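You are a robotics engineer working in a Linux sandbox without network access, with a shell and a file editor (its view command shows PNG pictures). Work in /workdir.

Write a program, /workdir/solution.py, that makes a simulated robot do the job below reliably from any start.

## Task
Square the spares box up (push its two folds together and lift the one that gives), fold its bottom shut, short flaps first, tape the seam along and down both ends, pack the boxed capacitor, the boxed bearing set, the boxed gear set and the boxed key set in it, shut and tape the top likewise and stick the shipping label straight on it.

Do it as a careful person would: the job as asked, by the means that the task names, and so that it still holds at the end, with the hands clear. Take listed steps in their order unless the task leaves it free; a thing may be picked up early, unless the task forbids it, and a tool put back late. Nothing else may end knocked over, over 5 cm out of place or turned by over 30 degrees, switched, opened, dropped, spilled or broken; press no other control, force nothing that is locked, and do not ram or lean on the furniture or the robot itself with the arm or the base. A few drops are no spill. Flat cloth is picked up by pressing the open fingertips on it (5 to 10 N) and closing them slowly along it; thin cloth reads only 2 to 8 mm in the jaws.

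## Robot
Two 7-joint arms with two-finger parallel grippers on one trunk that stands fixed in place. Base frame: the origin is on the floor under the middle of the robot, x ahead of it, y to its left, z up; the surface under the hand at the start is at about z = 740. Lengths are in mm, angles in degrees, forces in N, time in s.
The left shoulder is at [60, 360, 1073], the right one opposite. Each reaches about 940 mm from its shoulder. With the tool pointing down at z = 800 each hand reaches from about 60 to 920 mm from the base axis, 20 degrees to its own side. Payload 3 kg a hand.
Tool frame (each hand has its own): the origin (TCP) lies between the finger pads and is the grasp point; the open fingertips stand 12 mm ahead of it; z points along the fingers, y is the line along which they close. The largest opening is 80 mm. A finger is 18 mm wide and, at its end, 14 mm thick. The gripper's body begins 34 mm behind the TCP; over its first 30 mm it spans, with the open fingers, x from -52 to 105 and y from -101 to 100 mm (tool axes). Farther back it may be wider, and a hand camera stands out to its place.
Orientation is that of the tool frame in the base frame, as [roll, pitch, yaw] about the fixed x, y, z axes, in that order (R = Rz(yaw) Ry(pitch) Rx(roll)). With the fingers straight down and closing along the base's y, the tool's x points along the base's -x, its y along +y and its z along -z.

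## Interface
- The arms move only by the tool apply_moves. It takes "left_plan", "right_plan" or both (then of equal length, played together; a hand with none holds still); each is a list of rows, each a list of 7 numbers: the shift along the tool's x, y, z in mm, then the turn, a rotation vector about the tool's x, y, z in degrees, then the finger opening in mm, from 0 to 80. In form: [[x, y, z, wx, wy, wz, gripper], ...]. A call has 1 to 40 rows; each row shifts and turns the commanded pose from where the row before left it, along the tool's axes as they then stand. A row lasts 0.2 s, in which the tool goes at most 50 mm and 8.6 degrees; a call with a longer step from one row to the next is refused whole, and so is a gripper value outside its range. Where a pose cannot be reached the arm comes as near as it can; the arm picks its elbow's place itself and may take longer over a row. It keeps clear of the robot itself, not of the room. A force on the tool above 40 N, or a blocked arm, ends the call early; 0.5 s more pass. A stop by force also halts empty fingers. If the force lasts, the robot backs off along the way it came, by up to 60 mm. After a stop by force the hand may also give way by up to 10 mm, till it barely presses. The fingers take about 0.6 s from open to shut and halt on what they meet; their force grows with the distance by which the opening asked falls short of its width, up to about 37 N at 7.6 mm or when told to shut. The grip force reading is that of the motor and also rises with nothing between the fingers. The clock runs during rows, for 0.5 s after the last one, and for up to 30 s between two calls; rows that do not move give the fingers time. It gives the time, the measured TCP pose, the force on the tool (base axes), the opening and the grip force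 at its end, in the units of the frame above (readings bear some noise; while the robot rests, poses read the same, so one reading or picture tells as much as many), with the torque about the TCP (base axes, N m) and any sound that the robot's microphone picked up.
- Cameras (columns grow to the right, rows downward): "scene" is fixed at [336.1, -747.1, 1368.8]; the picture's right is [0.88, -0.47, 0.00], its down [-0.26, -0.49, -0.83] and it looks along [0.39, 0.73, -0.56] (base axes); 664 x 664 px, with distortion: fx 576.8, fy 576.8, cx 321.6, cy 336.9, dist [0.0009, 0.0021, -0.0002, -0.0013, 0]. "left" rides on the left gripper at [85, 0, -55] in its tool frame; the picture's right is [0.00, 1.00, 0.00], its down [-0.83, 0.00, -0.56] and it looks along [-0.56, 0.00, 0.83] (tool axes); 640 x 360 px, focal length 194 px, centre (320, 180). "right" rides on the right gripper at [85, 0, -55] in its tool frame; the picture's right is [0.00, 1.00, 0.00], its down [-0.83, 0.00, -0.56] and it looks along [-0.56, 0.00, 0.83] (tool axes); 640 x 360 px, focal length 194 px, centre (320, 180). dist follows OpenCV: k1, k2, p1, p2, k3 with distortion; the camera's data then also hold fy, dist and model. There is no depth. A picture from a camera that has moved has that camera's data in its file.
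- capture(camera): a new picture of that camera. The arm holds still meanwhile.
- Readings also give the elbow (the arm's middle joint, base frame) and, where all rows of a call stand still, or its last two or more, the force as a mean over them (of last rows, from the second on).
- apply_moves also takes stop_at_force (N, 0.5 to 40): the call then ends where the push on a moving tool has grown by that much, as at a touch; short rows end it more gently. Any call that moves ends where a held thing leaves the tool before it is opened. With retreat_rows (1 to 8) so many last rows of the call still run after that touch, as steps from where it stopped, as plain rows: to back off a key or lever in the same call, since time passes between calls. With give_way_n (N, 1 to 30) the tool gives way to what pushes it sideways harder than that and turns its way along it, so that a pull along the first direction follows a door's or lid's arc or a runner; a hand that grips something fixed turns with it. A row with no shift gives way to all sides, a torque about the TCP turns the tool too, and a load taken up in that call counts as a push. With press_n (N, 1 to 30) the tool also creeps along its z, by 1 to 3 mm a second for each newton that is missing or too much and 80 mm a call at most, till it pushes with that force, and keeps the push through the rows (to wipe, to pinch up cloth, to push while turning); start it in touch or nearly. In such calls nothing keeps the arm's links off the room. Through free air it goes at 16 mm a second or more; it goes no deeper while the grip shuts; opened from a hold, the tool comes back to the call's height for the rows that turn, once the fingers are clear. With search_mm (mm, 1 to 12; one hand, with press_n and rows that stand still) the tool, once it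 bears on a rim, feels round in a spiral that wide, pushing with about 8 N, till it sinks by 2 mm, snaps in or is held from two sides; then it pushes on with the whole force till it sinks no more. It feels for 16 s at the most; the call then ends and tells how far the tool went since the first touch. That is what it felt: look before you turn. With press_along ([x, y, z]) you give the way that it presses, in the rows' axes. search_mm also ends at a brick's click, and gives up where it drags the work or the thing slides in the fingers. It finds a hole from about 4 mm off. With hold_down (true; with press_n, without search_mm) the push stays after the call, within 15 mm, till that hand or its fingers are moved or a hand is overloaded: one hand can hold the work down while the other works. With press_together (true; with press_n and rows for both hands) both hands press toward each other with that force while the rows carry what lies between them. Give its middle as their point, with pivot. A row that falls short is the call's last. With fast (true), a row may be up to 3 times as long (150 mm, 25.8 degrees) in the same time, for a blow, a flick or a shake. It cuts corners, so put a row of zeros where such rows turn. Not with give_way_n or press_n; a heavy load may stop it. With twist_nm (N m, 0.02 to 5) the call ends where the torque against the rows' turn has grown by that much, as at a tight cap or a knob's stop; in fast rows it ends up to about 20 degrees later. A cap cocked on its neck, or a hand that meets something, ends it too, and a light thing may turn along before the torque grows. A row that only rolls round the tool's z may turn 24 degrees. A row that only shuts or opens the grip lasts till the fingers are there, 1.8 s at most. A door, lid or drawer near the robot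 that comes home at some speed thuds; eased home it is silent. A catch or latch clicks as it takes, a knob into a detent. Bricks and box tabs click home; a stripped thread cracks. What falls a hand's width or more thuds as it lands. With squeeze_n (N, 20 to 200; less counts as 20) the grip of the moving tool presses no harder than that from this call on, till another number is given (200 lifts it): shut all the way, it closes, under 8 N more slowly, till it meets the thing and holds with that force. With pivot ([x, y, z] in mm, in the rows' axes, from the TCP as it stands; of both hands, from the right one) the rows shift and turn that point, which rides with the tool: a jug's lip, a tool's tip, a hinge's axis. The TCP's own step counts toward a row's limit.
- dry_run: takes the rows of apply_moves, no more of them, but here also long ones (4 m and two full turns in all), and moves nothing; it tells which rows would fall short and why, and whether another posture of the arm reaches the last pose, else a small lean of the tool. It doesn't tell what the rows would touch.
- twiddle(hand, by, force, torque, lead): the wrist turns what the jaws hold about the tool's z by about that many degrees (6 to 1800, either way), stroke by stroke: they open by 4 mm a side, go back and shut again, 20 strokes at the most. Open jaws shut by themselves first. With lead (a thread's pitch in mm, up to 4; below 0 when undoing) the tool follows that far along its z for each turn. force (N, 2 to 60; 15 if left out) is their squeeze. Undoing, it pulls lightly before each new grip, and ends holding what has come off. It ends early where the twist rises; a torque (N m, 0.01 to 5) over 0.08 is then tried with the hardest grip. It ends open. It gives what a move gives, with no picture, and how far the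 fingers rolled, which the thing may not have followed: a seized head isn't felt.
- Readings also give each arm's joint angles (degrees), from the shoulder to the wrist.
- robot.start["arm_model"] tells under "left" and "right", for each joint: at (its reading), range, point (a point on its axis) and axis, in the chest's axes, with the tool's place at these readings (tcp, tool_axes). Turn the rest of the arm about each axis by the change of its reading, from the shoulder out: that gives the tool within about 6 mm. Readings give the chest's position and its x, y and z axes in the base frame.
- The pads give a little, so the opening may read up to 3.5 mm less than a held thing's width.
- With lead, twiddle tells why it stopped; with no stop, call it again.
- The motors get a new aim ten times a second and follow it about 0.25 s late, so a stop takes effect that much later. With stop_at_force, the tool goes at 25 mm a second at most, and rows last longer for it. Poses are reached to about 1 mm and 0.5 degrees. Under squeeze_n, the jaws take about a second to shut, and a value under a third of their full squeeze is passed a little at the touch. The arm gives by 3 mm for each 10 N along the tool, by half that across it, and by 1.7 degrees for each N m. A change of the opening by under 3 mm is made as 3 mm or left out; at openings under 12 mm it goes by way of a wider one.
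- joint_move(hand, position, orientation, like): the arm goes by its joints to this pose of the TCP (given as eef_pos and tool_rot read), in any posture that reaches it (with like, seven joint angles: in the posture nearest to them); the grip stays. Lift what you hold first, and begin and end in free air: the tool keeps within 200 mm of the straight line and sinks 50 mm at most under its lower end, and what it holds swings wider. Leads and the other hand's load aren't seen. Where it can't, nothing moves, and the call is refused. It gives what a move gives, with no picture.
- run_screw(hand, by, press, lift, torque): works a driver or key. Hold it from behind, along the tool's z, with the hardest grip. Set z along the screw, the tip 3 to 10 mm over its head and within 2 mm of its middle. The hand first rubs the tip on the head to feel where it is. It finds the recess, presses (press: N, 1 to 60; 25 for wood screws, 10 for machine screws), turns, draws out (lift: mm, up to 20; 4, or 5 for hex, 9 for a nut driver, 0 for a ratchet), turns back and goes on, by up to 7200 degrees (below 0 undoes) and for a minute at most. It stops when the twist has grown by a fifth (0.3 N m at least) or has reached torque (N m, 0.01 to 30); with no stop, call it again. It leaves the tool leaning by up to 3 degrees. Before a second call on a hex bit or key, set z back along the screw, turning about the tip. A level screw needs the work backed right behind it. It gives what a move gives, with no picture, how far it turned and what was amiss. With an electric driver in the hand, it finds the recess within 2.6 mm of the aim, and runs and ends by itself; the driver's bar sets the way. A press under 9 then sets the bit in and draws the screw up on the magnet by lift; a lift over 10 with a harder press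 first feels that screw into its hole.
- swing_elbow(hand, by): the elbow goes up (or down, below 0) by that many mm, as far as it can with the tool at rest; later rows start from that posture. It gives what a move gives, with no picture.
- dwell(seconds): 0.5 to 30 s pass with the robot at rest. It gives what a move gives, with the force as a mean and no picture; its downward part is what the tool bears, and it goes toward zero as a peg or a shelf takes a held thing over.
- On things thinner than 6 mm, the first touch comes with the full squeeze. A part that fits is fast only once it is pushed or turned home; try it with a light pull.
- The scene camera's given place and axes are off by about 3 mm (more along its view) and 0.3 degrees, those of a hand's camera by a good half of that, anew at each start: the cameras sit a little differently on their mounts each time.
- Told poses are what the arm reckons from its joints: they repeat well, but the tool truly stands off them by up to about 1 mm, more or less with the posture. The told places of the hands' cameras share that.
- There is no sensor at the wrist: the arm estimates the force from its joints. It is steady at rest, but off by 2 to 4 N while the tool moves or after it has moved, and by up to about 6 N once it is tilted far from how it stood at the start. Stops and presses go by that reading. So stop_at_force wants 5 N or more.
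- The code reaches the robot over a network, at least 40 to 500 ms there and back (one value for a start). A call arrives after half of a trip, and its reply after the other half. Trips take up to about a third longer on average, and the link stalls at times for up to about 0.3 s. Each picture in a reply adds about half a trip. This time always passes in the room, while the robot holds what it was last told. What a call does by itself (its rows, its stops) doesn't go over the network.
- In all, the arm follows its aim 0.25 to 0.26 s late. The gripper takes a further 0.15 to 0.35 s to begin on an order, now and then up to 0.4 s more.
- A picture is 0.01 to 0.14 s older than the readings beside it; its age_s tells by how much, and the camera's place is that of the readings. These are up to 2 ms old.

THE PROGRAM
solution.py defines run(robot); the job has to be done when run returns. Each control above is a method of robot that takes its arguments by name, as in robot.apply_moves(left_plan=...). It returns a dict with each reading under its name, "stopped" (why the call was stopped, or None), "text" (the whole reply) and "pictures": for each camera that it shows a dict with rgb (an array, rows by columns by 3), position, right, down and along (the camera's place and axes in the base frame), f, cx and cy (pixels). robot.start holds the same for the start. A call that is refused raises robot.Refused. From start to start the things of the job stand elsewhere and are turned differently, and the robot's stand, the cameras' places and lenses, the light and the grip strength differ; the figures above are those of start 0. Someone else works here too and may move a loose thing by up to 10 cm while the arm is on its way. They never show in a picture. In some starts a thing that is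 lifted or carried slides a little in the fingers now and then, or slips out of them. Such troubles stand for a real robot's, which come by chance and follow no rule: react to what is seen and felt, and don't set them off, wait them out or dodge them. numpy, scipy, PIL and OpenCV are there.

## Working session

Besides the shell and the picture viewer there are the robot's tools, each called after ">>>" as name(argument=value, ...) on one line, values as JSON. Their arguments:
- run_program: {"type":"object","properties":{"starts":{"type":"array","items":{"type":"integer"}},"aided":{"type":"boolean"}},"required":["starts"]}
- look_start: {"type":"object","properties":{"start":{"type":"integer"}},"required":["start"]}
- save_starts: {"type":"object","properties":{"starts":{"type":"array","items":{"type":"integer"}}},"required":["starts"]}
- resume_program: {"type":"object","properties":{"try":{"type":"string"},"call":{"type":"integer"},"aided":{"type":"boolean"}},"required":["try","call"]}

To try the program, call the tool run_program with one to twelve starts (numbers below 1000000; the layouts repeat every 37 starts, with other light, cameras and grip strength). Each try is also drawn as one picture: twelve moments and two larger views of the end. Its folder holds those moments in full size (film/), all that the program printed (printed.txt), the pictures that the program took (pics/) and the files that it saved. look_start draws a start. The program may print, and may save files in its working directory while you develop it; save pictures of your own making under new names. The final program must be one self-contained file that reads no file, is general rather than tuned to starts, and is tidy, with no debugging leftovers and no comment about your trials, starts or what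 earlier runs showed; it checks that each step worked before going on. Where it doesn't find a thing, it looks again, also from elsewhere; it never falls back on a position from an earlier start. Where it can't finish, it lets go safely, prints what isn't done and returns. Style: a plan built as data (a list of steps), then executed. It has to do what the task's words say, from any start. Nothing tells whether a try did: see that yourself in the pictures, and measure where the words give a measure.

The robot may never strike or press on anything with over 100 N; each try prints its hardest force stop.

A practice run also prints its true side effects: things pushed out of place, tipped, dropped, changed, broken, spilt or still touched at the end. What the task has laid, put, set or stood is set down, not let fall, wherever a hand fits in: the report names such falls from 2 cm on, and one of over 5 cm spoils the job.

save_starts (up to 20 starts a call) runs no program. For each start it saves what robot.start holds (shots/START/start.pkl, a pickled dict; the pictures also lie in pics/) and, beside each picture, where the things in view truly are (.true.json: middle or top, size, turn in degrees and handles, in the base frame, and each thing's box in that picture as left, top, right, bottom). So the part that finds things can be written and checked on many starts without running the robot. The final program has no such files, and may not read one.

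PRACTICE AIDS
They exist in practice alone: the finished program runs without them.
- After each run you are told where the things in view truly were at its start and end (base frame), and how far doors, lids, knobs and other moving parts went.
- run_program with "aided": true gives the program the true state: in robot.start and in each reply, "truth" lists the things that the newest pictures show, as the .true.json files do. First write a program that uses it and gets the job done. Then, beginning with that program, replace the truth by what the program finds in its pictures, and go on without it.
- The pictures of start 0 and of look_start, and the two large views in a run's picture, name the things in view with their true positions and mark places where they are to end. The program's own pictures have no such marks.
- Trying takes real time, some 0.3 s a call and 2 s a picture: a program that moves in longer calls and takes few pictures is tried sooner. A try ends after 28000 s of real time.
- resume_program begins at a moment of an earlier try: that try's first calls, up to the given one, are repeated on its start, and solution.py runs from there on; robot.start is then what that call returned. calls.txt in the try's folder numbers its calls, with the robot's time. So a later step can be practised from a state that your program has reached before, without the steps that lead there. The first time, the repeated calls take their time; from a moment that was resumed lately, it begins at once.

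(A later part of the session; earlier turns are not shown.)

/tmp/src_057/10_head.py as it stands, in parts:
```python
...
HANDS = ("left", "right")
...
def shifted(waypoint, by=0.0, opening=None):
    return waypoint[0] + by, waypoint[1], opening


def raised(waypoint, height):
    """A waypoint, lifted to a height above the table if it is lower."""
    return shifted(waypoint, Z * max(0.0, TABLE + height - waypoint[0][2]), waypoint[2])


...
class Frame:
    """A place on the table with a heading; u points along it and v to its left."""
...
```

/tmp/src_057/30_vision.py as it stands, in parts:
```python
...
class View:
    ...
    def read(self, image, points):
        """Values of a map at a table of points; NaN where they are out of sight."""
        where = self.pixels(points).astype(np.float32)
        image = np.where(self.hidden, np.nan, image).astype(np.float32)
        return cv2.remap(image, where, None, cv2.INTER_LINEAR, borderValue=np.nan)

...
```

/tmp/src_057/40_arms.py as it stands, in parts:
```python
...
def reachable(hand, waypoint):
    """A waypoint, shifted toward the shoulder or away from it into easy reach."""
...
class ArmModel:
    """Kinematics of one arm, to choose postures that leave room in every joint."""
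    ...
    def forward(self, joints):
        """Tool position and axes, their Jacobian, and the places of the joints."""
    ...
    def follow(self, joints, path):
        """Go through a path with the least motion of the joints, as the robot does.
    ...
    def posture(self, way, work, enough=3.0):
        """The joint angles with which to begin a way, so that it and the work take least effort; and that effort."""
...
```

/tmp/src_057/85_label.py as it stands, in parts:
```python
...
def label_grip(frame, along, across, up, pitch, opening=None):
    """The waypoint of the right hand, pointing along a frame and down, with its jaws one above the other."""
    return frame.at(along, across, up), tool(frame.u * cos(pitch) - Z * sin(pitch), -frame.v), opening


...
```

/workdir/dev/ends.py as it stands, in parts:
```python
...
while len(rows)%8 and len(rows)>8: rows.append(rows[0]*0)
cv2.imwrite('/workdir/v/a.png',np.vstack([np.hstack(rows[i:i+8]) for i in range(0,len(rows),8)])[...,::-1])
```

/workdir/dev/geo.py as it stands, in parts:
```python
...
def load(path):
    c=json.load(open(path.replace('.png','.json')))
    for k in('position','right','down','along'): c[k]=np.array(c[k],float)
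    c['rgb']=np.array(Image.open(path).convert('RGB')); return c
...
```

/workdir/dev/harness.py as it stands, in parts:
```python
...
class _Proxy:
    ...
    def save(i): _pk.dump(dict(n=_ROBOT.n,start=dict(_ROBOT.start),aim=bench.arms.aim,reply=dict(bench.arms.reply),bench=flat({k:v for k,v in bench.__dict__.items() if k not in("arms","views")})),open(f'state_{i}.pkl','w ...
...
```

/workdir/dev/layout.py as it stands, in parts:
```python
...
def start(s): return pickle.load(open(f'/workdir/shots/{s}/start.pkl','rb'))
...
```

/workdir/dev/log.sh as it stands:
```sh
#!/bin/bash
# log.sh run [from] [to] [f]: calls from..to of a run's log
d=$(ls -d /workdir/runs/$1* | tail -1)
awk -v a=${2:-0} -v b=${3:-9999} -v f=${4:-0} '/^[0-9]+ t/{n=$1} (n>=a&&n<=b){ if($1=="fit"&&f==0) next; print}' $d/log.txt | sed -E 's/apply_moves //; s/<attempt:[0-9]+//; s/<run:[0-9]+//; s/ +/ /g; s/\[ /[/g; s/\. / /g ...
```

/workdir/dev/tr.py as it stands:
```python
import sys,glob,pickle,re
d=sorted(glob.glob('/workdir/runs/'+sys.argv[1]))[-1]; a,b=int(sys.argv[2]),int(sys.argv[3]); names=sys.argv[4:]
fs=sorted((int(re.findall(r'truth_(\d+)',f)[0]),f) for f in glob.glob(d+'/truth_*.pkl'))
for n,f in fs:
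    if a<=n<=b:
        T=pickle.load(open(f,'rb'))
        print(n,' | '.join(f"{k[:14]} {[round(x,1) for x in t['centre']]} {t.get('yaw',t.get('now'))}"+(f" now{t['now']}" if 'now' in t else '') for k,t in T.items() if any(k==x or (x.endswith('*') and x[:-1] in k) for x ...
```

View /workdir/runs/057_start21/film.png

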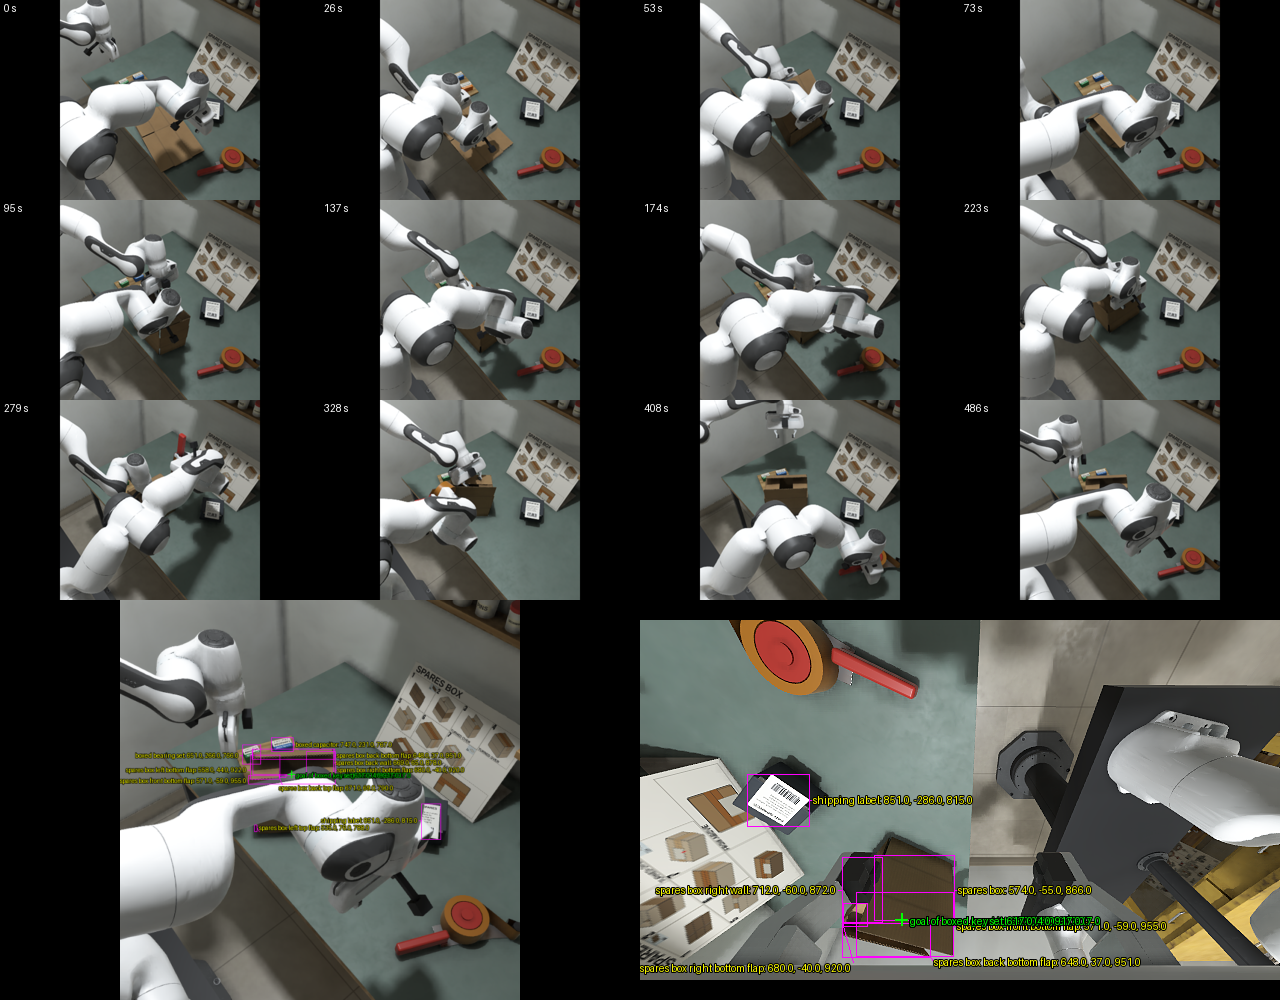

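```bash
cd /workdir && cat dev/layout.py | head -30; python3 - <<'E'
import sys; sys.path.insert(0,'dev')
import numpy as np,pickle
np.set_printoptions(precision=0,suppress=True,linewidth=200)
def raw(run):
    f=open(f'runs/{run}/raw.pkl','rb'); R={}
    while True:
        try: n,kw,r=pickle.load(f); R[n]=(kw,r)
        except EOFError: return R
for run,a,b in [('057_start31',402,415),('057_start14',432,445),('057_start18',412,445),('057_start15',420,440)]:
    R=raw(run); last=None; print(run)
    for n in range(a,b+1):
        if n in R:
            q=np.array(R[n][1]['right_joint angles'])
            if last is None or np.abs(q-last).max()>25: print('  ',n,'J' if 'like' in R[n][0] else ' ',q,np.array(R[n][1]['right_eef_pos'])); last=q
print(pickle.load(open('shots/31/start.pkl','rb'))['arm_model']['right']['range'])
E
cat dev/mock.py
```

```text
import sys; sys.path.insert(0,'/workdir/dev'); from vis import *
exec(''.join(open(f).read() for f in sorted(glob.glob('/workdir/src/[4-8]*.py'))))
def start(s): return pickle.load(open(f'/workdir/shots/{s}/start.pkl','rb'))
def fr(t,by=0): return Frame(*t['centre'][:2],t['yaw']+by)
def views(s):
    S=start(s); return {h:View(S['pictures'][h],hand_grey(S['pictures'][h]),80) for h in HANDS}
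class _R: pass
def bench_of(s):
    L=pickle.load(open('/workdir/dev/layouts.pkl','rb'))[s]; r=_R(); r.start=start(s); b=Bench(r); b.edge=L['edge']
    b.places={k:Frame(*v) for k,v in L.items() if k!='edge'}; return b
def raw(run):
    f=open(glob.glob(f'/workdir/runs/{run}' if 'start' in run else f'/workdir/runs/{run}_*')[0]+'/raw.pkl','rb'); R={}
    while True:
        try: n,kw,r=pickle.load(f); R[n]=(kw,r)
        except EOFError: return R
057_start31
   402   [  -9.  -23.   -2.  138.   -1.   66. -100.] [ 472. -440. 1103.]
   404   [ -5.  41.   3.  93.   4.   6. -97.] [ 859. -398.  941.]
   406   [ -8.  57.   8.  89.   1. -20. -98.] [ 874. -395.  864.]
   415   [-36. -23.   2. 158. -80. -29. -33.] [ 490. -446. 1103.]
057_start14
   432   [ 22. -28. -30. 138. -14.  67. -89.] [ 470. -440. 1101.]
   433 J [  36.   39.  -49.  101.   76.   26. -150.] [ 800. -464.  996.]
   436   [  45.   63.  -54.   94.  141.   26. -189.] [ 816. -390.  865.]
   445   [ 125.   49. -134.  160.  105.   35. -178.] [ 489. -446. 1099.]
057_start18
   412   [  -7.  -24.   -4.  139.   -2.   66. -100.] [ 470. -440. 1102.]
   413 J [-59.  24.  51. 121. -79.  11. -26.] [ 706. -412.  995.]
   416   [ -48.   44.   49.  115. -150.   30.   35.] [ 723. -344.  865.]
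   424   [-41.  27.  38. 118. -95.  12.  -7.] [ 708. -342.  944.]
   426   [ -45.   42.   46.  115. -151.   29.   39.] [ 720. -344.  866.]
   435 J [   7.    4.    3.  132. -112.    8.   29.] [ 613. -212.  997.]
   444   [ 14. -12.   9. 150. -83.  15.  12.] [ 490. -141.  997.]
   445 J [   2.  -22.  -21.  136.   -8.   65. -103.] [ 469. -510. 1100.]
057_start15
   420   [ 20. -27. -28. 138. -13.  67. -90.] [ 470. -439. 1102.]
   423   [ 38.  25. -19. 114. -56.  19.  -1.] [ 698. -115.  944.]
   425   [  49.   40.  -31.  105. -100.   17.   50.] [ 713. -118.  864.]
   429   [ 49.  24. -30. 111. -84.  21.  25.] [ 713. -118.  994.]
[[-164.0, 164.0], [-99.0, 99.0], [-164.0, 164.0], [6.0, 174.0], [-164.0, 164.0], [-33.0, 179.0], [-209.0, 119.0]]
"""Kinematic dry run of the whole plan on saved layouts: mock.py [starts]"""
import sys; sys.path.insert(0,'/workdir/dev'); from layout import *
exec(''.join(open(f).read() for f in sorted(glob.glob('/workdir/src/*.py'))))
exec('def bench_of'+open('/workdir/dev/layout.py').read().split('def bench_of')[1])
class _R: pass
from collections import defaultdict
def chain(m,q):
    T=Rotation.from_rotvec(m.axes*(q-m.zero)[:,None],degrees=True).as_matrix(); R,s,P=np.eye(3),np.zeros(3),[]
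    for p,o in zip(m.points,T): P.append(R@p+s); s,R=s+R@(p-o@p),R@o
    return P
def ik(m,pos,ax,q):
    for c in range(12):
        tcp,A,J,_=m.forward(q); e=np.r_[(pos-tcp)/300,Rotation.from_matrix(ax@A.T).as_rotvec()]
        I=J.T@np.linalg.inv(J@J.T+1e-4*np.eye(6)); r=-0.1*((2*q-m.low-m.high)/(m.high-m.low))**7*(c<1)
        d=I@e+r-I@J@r; z=np.abs(d).max(); q=np.clip(q+np.degrees(d)*min(1,0.3/(z+1e-9)),m.low,m.high)
        if z<2e-3 and c>=1: break
    tcp,A,J,_=m.forward(q); return q,np.linalg.norm(pos-tcp)+5*angle_between(ax,A)
HS=np.array([(0,y,-z,20) for y in(-82,-45,0,45,82) for z in(54,88)]+[(90,0,-62,17),(55,0,-62,12),(-40,0,-60,15),(0,0,-130,44),(0,0,-170,46),(0,0,-215,48),(0,0,-255,48)],float)
GS=np.array([(-(a-GUN_GRIP[0]),b-GUN_GRIP[1],0,r) for a,b,r in[(-140,-18,14),(-110,-18,14),(-80,-18,14),(36,9,54),(100,-35,25),(142,-52,13)]],float)
def boxdist(S,fr,size,z0,z1):
    L=fr.local(S[:,:3]); d=np.abs(L-(0,0,(z0+z1)/2))-(size[0]/2,size[1]/2,(z1-z0)/2)
    return (np.linalg.norm(np.maximum(d,0),axis=1)+np.minimum(d.max(1),0)-S[:,3]).min()
def gundist(S,g):
    L=g.local(S[:,:3]); d=np.column_stack([np.linalg.norm(L[:,:2]-(36,9),axis=1)-54,L[:,2]-58])
    return min((np.linalg.norm(np.maximum(d,0),axis=1)+np.minimum(d.max(1),0)-S[:,3]).min(),boxdist(S,g.moved(-85,-18),(135,22),0,44),boxdist(S,g.moved(100,-35),(110,60),0,58))
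class Fake:
    class Refused(Exception): pass
    def __init__(s,S):
        s.start=S; s.m={h:ArmModel(S,h) for h in HANDS}; s.q={h:np.array(S[h+'_joint angles'],float) for h in HANDS}
        s.p={h:[np.array(S[h+'_eef_pos'],float),Rotation.from_euler('xyz',S[h+'_tool_rot'],degrees=True).as_matrix(),80] for h in HANDS}; s.rec={}; s.sph={}; s.rows=0; s.swings=[]
    def reply(s):
        r={'stopped':None,'text':''}
        for h in HANDS: r.update({h+'_eef_pos':s.p[h][0],h+'_tool_rot':Rotation.from_matrix(s.p[h][1]).as_euler('xyz',degrees=True),h+'_joint angles':s.q[h],h+'_width':s.p[h][2],h+'_ft_force':np.zeros(3)})
        return r
    def who(s):
        f=sys._getframe(2); W=[]
        while f:
            n=f.f_code.co_name
            if n in('one','<module>'): break
            if n not in('move','go','both','<lambda>','<dictcomp>','<listcomp>','apply_moves','joint_move','cross','roll','travel_both','hover','_lay','follow'): W.append(n)
            f=f.f_back
        return '<'.join(W[:2])
    def note(s,k,v,w):
        k=(s.step,k)
        if k not in s.rec or v<s.rec[k][0]: s.rec[k]=(v,w)
    def spheres(s,h):
        p,A,w=s.p[h]; P=chain(s.m[h],s.q[h]); loc=np.vstack([HS,[(0,k*(w/2+7),z,8) for k in(-1,1) for z in(4,-15)]])
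        hand=np.column_stack([p+loc[:,:3]@A.T,loc[:,3]]); arm=np.array([[*(P[3]+(P[4]-P[3])*t),55] for t in(0,.2,.4,.6,.8,1)])
        gun=np.column_stack([p+GS[:,:3]@A.T,GS[:,3]]) if h=='right' and s.b.loads.get(h,Load(0)).width==22 else np.zeros((0,4))
        return hand,arm,gun,P
    def check(s,hs,w):
        b=s.b; D=lambda a,c:(np.linalg.norm(a[:,None,:3]-c[None,:,:3],axis=2)-a[:,None,3]-c[None,:,3]).min()
        for h in HANDS:
            if h in hs or h not in s.sph: s.sph[h]=s.spheres(h)
        s.note('arms',D(np.vstack(s.sph['left'][:3]),np.vstack(s.sph['right'][:3])),w)
        for h in hs:
            hand,arm,gun,P=s.sph[h]; S=np.vstack([hand,arm,gun]); q=s.q[h]; m=s.m[h]; W=h[0]+':'+w
            mg=np.minimum(q-m.low,m.high-q); s.note('joint',mg.min(),W+f' q{mg.argmin()+1}')
            s.note('table',(np.vstack([hand[:-4],arm])@(0,0,1,-1)).min()-740,W); s.note('elbow',P[3][2]-1073,W); s.note('stretch',720-np.linalg.norm(P[4]-P[0]),W); s.note('body',min(np.linalg.norm(S[:,:2],axis=1)-S[:,3]),W)
            if len(gun): s.note('handle',D(gun,arm),W)
            if not any(n in w for n in('take_label',)): s.note('feeder',boxdist(S,b.places['label'].moved(15),(145,120),0,75),W)
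            if not any(n in w for n in('take_part','take<')): s.note('board',boxdist(S,b.places['picking board'],(200,220),0,46 if s.i<16 else 12),W)
            if not len(gun) and not any(n in w for n in('take_gun','put_gun_back','put_back')): s.note('gun',gundist(S,b.places['tape gun']),W+(' hand' if gundist(hand,b.places['tape gun'])<gundist(arm,b.places['tape gun']) else ' arm'))
            o=b.edge-335; hgt=S[:,2]-740; ok=hgt-S[:,3]<265
            if ok.any(): s.note('leaflet',((902+o+0.36*hgt-S[:,0])*0.94-S[:,3])[ok].min(),W)
            s.note('shelf',boxdist(S,Frame(1045+o,-795+30+(b.places['label'].y+345+b.places['tape gun'].y+488)/2,0),(400,800),350,510),W)
    def apply_moves(s,left_plan=None,right_plan=None,**k):
        pl={h:p for h,p in zip(HANDS,(left_plan,right_plan)) if p}; w=s.who(); n=len(next(iter(pl.values()))); acc=0; s.rows+=n
        for i in range(n):
            for h,p in pl.items():
                r=np.array(p[i]); P=s.p[h]; P[0]=P[0]+P[1]@r[:3]; P[1]=P[1]@Rotation.from_rotvec(r[3:6],degrees=True).as_matrix(); P[2]=r[6]; acc+=np.linalg.norm(r[:3])+5*np.linalg.norm(r[3:6])
            if acc>25 or (i==n-1 and acc):
                acc=0
                for h in pl: s.q[h],e=ik(s.m[h],*s.p[h][:2],s.q[h]); s.note('miss',-e,h[0]+':'+w)
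                s.check(pl,w)
        return s.reply()
    def joint_move(s,hand,position,orientation,like):
        s.swings.append(s.step); s.p[hand][:2]=np.array(position),Rotation.from_euler('xyz',orientation,degrees=True).as_matrix(); s.q[hand],e=ik(s.m[hand],*s.p[hand][:2],np.array(like)); w=s.who(); s.note('miss',-e,hand[0]+':'+w); s.check([hand],w); return s.reply()
    def dwell(s,seconds): return s.reply()
class _V:
    eye=np.zeros(3); warmth=0
    def __getattr__(s,n): return lambda *a,**k:None
    def read(s,im,p): r=np.zeros(np.shape(p)[:-1]); r[:,:2]=1; return r
Arms.look=lambda s,h:_V()
fit=lambda ev,shape,guess,*a,**k:(guess,1.0); refine=lambda ev,sh,fr,*a,**k:(fr,(),1.0); slot_side=lambda *a:1; blobs=lambda *a:[]
match=lambda ev,st,form,guess,*a:(guess,st,form,0.9+1e-4*(form.corner+form.short+form.left+form.right)+0.03*(st!=B.stance))
check_pinch=lambda *a:None; Bench.holds=lambda s,h:h in s.loads; Bench.search=lambda s,t:s.views_from(470,-50,410)
FLAT,TRAY,GUN,FEEDER=[replace(t,looks=lambda v:None) for t in(FLAT,TRAY,GUN,FEEDER)]
def _lay(s,places,normal,push,give): s.lead=s.lead-normal*(s.lead@normal+7); s.roll(*places,step=6)
Strip.lay=_lay
def one(s,last=99):
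    global B
    T=truth(s); R=Fake(start(s)); b=B=R.b=bench_of(s); b.arms=Arms(R)
    t=T.get('spares box'); 
    if not t: return None
    b.places['flat box']=Frame(*t['centre'][:2],t['yaw']).moved(76.75)
    Bench.find_part=lambda s,v,part,least:(Carton(part.size,12),Frame(*T['boxed '+part.name]['centre'][:2],T['boxed '+part.name]['yaw']))
    spots={}
    for i,st in enumerate(PLAN[:last]):
        R.step=R.i=i
        st.action(b,*st.arguments); st.check(b,*st.arguments); spots[i]=b.box
        if i==11: b.form=replace(b.form,left=-35,right=-35)
        if i==16: b.form=Form()
    return R,spots
LIM=dict(table=5,elbow=-40,miss=-3,joint=5,stretch=8,body=90,arms=5,handle=25,feeder=12,board=1,gun=8,leaflet=20,shelf=20)
if __name__=='__main__':
    from multiprocessing import Pool
    def job(s):
        import time; t=time.time(); r=one(s)
        if len(sys.argv)>1: print(s,r[0].swings,r[0].rows,round(time.time()-t))
        return s,r and (r[0].rec,{i:astuple(p) for i,p in r[1].items() if p},r[0].rows)
    ss=[int(a) for a in sys.argv[1:]] or range(37)
    with Pool(2) as p: res=dict(p.map(job,ss,1))
    pickle.dump(res,open('/tmp/mock.pkl','wb')); G=defaultdict(list)
    for s,r in res.items():
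        for (i,k),(v,w) in (r[0].items() if r else []):
            if v<LIM[k]: G[(k,12 if 12<=i<=15 else i,w)].append((round(v),s))
    for k in sorted(G):
        L=sorted(set(G[k])); print(*k,f'n{len(L)}',' '.join(f'{v}@{s}' for v,s in L[:6]))
```

```bash
cd /workdir && cat > /tmp/t1.py <<'E'
import sys; sys.path.insert(0,'/workdir/dev'); from layout import *
np.set_printoptions(precision=0,suppress=True,linewidth=200)
def dev(m,a,b):
    P=np.array([m.forward(a+(b-a)*t)[0] for t in np.linspace(0,1,21)]); d=P[-1]-P[0]; t=np.clip((P-P[0])@d/(d@d+1e-9),0,1)
    return round(np.linalg.norm(P-P[0]-t[:,None]*d,axis=1).max()), round(min(P[0,2],P[-1,2])-P[:,2].min()), round(np.abs(a-b).max())
acc=[]
for d in sorted(glob.glob('/workdir/runs/05[67]_*')):
    run=d.split('/')[-1]; s=int(run.split('start')[1]); R=raw(run); M={h:ArmModel(start(s),h) for h in HANDS}; ns=sorted(R)
    for p,n in zip(ns,ns[1:]):
        kw,r=R[n]
        if 'like' in kw and not r['stopped']:
            h=kw['hand']; a=np.array(R[p][1][h+'_joint angles']); b=np.array(r[h+'_joint angles']); acc.append((*dev(M[h],a,b),round(np.abs(b-kw['like']).max()),round(r['time']-R[p][1]['time'],1),run[2:],n))
print(len(acc)); print(sorted(acc)[-6:]); print(sorted(acc,key=lambda x:x[1])[-6:]); print(sorted(acc,key=lambda x:x[3])[-4:])
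for run,s,n,box in[('057_start31',31,414,Frame(674,-82,-12)),('057_start14',14,444,Frame(613,-82,2)),('057_start31',31,415,Frame(674,-82,-12))]:
    r=raw(run)[n][1]; m=ArmModel(start(s),'right'); q=np.array(r['right_joint angles']); lid=107
    W=[label_grip(box,a,-32,lid+u,p) for a,u,p in[(-7,150,42),(-7,105,42),(-7,88,42),(-38,35,48),(-64,56,48),(-110,110,48),(-130,150,48)]]
    aim=(np.array(r['right_eef_pos']),Rotation.from_euler('xyz',r['right_tool_rot'],degrees=True).as_matrix(),None)
    ov=lambda w:reachable('right',raised(w,255)); via=ov(shifted(W[0],-70*Y))
    j,e=m.posture([via,ov(W[0]),W[0]],W); j1,s1,_=m.follow(q,[aim,ov(aim),ov(W[0]),W[0]]); j2,s2,a2=m.follow(j1,W)
    print(run,q,'swing to',j,round(e,1),dev(m,q,j),'direct',j1,round(s1,1),j2,round(s2,1),round(a2,1))
E
python3 /tmp/t1.py
```

```text
112
[(136, 0, 114, 0, 4.3, '6_start18', 273), (183, 177, 132, 0, 4.9, '7_start18', 190), (188, 0, 174, 70, 6.5, '6_start15', 35), (190, 175, 135, 6, 6.5, '7_start18', 288), (228, 220, 126, 11, 8.7, '7_start14', 456), (277, 0, 179, 1, 5.3, '6_start15', 40)]
[(56, 53, 104, 0, 3.9, '7_start15', 185), (86, 84, 98, 7, 4.1, '7_start31', 180), (98, 96, 105, 1, 4.0, '7_start4', 192), (190, 175, 135, 6, 6.5, '7_start18', 288), (183, 177, 132, 0, 4.9, '7_start18', 190), (228, 220, 126, 11, 8.7, '7_start14', 456)]
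[(53, 20, 136, 13, 4.9, '7_start14', 177), (7, 0, 87, 16, 4.5, '7_start14', 196), (34, 32, 85, 18, 3.5, '7_start14', 207), (188, 0, 174, 70, 6.5, '6_start15', 35)]
057_start31 [ -8.  41.   7.  96.  -2. -11. -94.] swing to [ 16.  10.  -0. 125. -89.  20.  18.] 0.8 (52, 6, 112) direct [ 96.  46. -70. 125.  42.   5. -73.] 7.6 [124.  46. -85. 141.  43.  14. -67.] 14.9 3.5
057_start14 [  49.   48.  -57.   99.  120.   22. -177.] swing to [  10.    4.    2.  131. -111.    8.   28.] 1.2 (53, 47, 231) direct [  85.   26.  -49.  119.  117.  -13. -168.] 0.0 [ 114.   11.  -65.  137.  113.  -23. -161.] 8.5 4.4
057_start31 [-36. -23.   2. 158. -80. -29. -33.] swing to [ 16.  10.  -0. 125. -89.  20.  18.] 0.8 (35, 0, 52) direct [-88. -37. 110. 128.  -3.   2. -37.] 4.0 [-56. -33.  91. 144.  -1.   9. -34.] 5.3 5.8
```

```bash
cd /workdir
python3 dev/tr.py 057_start15 196 290 "spares box" "boxed capacitor" "boxed gear set" | awk '{k=$0; sub(/^[0-9]+/,"",k); if(k!=p)print; p=k}' | cut -c1-170; dev/log.sh 057_start15 202 216 | cut -c1-140; dev/log.sh 057_start15 274 279 | cut -c1-140; python3 dev/tr.py 057_start4 276 321 "spares box" "boxed key set" | awk '{k=$0; sub(/^[0-9]+/,"",k); if(k!=p)print; p=k}' | cut -c1-170
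cat > dev/pic.py <<'E'
"""pic.py RUN call call ... -> v/a.png (2 columns)"""
import sys,glob
from PIL import Image
def path(run,n):
    L=[l for l in open(f'/workdir/runs/{run}/log.txt').read().split('\n') if ' capture ' in l]
    fs=sorted(glob.glob(f'/workdir/runs/{run}/pics/*.png'),key=lambda p:int(p.split('/')[-1].split('_')[0]))
    ns=[int(l.split()[0]) for l in L]; return fs[ns.index(n)+len(fs)-len(ns)]
if __name__=='__main__':
    fs=[]; run=None
    for a in sys.argv[1:]:
        if 'start' in a: run=a
        else: fs.append(path(run,int(a)))
    s=Image.new('RGB',(1280,360*((len(fs)+1)//2)))
    for i,f in enumerate(fs): im=Image.open(f); im.thumbnail((640,360)); s.paste(im,(i%2*640,i//2*360))
    s.save('/workdir/v/a.png')
E
grep capture runs/057_start4/log.txt | awk '$1>279{printf "%s ",$1}'; echo; grep capture runs/057_start15/log.txt | awk '$1>202&&$1<290{printf "%s ",$1}'
```

```text
199 spares box [521.0, 9.0, 792.0] 150.0 | boxed capacito [734.0, 396.0, 826.0] 109.0 | boxed gear set [636.0, 358.0, 769.0] 105.0
204 spares box [521.0, 9.0, 792.0] 150.0 | boxed capacito [625.0, 208.0, 755.0] -150.0 | boxed gear set [636.0, 358.0, 769.0] 105.0
219 spares box [441.0, -68.0, 792.0] 144.0 | boxed capacito [625.0, 208.0, 755.0] -150.0 | boxed gear set [636.0, 358.0, 769.0] 105.0
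236 spares box [441.0, -68.0, 792.0] 144.0 | boxed capacito [625.0, 207.0, 815.0] -151.0 | boxed gear set [636.0, 358.0, 769.0] 105.0
249 spares box [440.0, -68.0, 792.0] 144.0 | boxed capacito [525.0, 10.0, 761.0] 54.0 | boxed gear set [636.0, 358.0, 769.0] 105.0
283 spares box [440.0, -68.0, 792.0] 144.0 | boxed capacito [525.0, 10.0, 761.0] 54.0 | boxed gear set [688.0, 401.0, 769.0] 106.0
202 t508.2 joint_move swing:683<travel:715<lower_part:1476 | l [615.7 204.5 1060.2] F[-0.9 0.9 -0.9] w26.1 | r [469.9 -439.9 1099.8] F[0.5 -
 >> heard: thud
 >> stopped (left hand): the held thing left the tool; the commanded pose is now the measured one
203 t512.6 cross:694<travel:716<peer:734 | l [534.3 202 1110 ] F[0.2 -0.8 0.1] w80.0 | r [535.3 -47.2 1109.9] F[1.8 -0.5 0.2] w80.0
204 t512.6 capture look:616<peer:735<views_of:826 left
205 t512.6 capture look:616<peer:735<views_of:826 right
206 t517.0 cross:694<travel:716<park:729 | l [534.8 201.8 1110.7] F[0.6 -1.4 0.4] w80.0 | r [468.3 -439.8 1101.2] F[1.1 0.6 -0.6] w80.0
207 t521.2 cross:694<travel:716<peer:734 | l [595.2 429.8 931.1] F[-0.6 -0.2 -0.9] w80.0 | r [468.6 -439.7 1101.1] F[1 -0.3 -1.3] w80.0
208 t521.2 capture look:616<peer:735<see_part:884 left
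209 t525.3 rise:678<travel:714<peer:734 | l [595.3 429.1 1059.5] F[-1.3 0.3 -1.5] w80.0 | r [468.6 -439.7 1101.1] F[0.5 -0.3 -1.1] w80.0
210 t529.4 joint_move swing:683<travel:715<peer:734 | l [640.1 288.7 1059.6] F[-0.9 0.6 -0.4] w80.0 | r [468.6 -439.7 1101.1] F[1.2 1.1 -1 ]
211 t532.5 cross:694<travel:716<peer:734 | l [640 218.9 891.7] F[-1.1 1.1 0.2] w80.0 | r [468.6 -439.7 1101.1] F[0.2 0.8 -2.1] w80.0
212 t532.5 capture look:616<peer:735<see_part:884 left
213 t535.7 take_part:1461<pack:1489<outcome:1639 | l [642.6 216.7 807.4] F[-0.4 0.4 0.2] w65.0 | r [468.5 -439.7 1101.1] F[-0.3 0.7 -1.4] w8
214 t538.2 take:799<take_part:1462<pack:1489 | l [648.2 216.6 783.7] F[-1.1 -0.9 0.3] w65.0 | r [468.6 -439.8 1101 ] F[-0.3 0.9 -1.3] w80.0 
 >> the left forearm leant on something, up to 44 N
 >> stopped in row 7 (left hand): the arm was blocked (forearm on something outside); the commanded pose is now the measured one
215 t539.6 grip:667<get_clear:1624<outcome:1644 | l [648.7 217.4 783.7] F[-1 -0.8 -0.4] w65.0 | r [468.5 -439.8 1101.1] F[-0.5 0.9 -1.2] w80
216 t540.9 get_clear:1628<outcome:1644 | l [645.7 216.3 813.5] F[0.1 0.4 -1.3] w65.0 | r [468.7 -439.7 1101.1] F[-0.2 0.9 -1.6] w80.0
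274 t690.3 capture look:616<peer:735<see_part:884 left
275 t695.5 cross:694<travel:716<peer:734 | l [628.1 379.9 907.2] F[0.1 -0.4 0.7] w79.5 | r [469.8 -439.8 1101.2] F[1.8 0.2 -0.4] w80.0
276 t695.5 capture look:616<peer:735<see_part:884 left
277 t698.2 take_part:1461<pack:1489<outcome:1639 | l [631.4 382.5 823.7] F[-0.5 -0.4 0.1] w71.5 | r [469.4 -439.9 1101.3] F[1.2 0.4 -0.7] w8
278 t700.4 take:799<take_part:1462<pack:1489 | l [631.8 383 798.7] F[-0.4 0.1 3.2] w71.5 | r [469.6 -439.8 1101.2] F[1.3 0.9 -0.5] w80.0 STO
 >> stopped in row 7 (left hand): the force on the tool changed by as much as was asked; the commanded pose now lies on the row's line, as f
279 t701.8 grip:667<get_clear:1624<outcome:1644 | l [631.8 383 798.8] F[-0.3 -0.1 1.7] w71.5 | r [469.7 -439.8 1101.2] F[1.3 0.9 -0.7] w80.0
276 spares box [521.0, -36.0, 792.0] 148.0 | boxed key set [665.0, 437.0, 825.0] 49.0
281 spares box [521.0, -36.0, 792.0] 148.0 | boxed key set [581.0, 134.0, 753.0] -35.0
297 spares box [521.0, -36.0, 792.0] 148.0
299 spares box [521.0, -36.0, 792.0] 148.0 | boxed key set [581.0, 134.0, 753.0] -35.0
320 spares box [479.0, -30.0, 792.0] 131.0 | boxed key set [581.0, 134.0, 753.0] -35.0
281 282 285 287 289 291 293 295 297 299 300 303 305 307 309 311 313 320 321 
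204 205 208 212 219 220 222 223 226 230 236 249 250 253 255 261 270 271 274 276 283 284 287 289 
```

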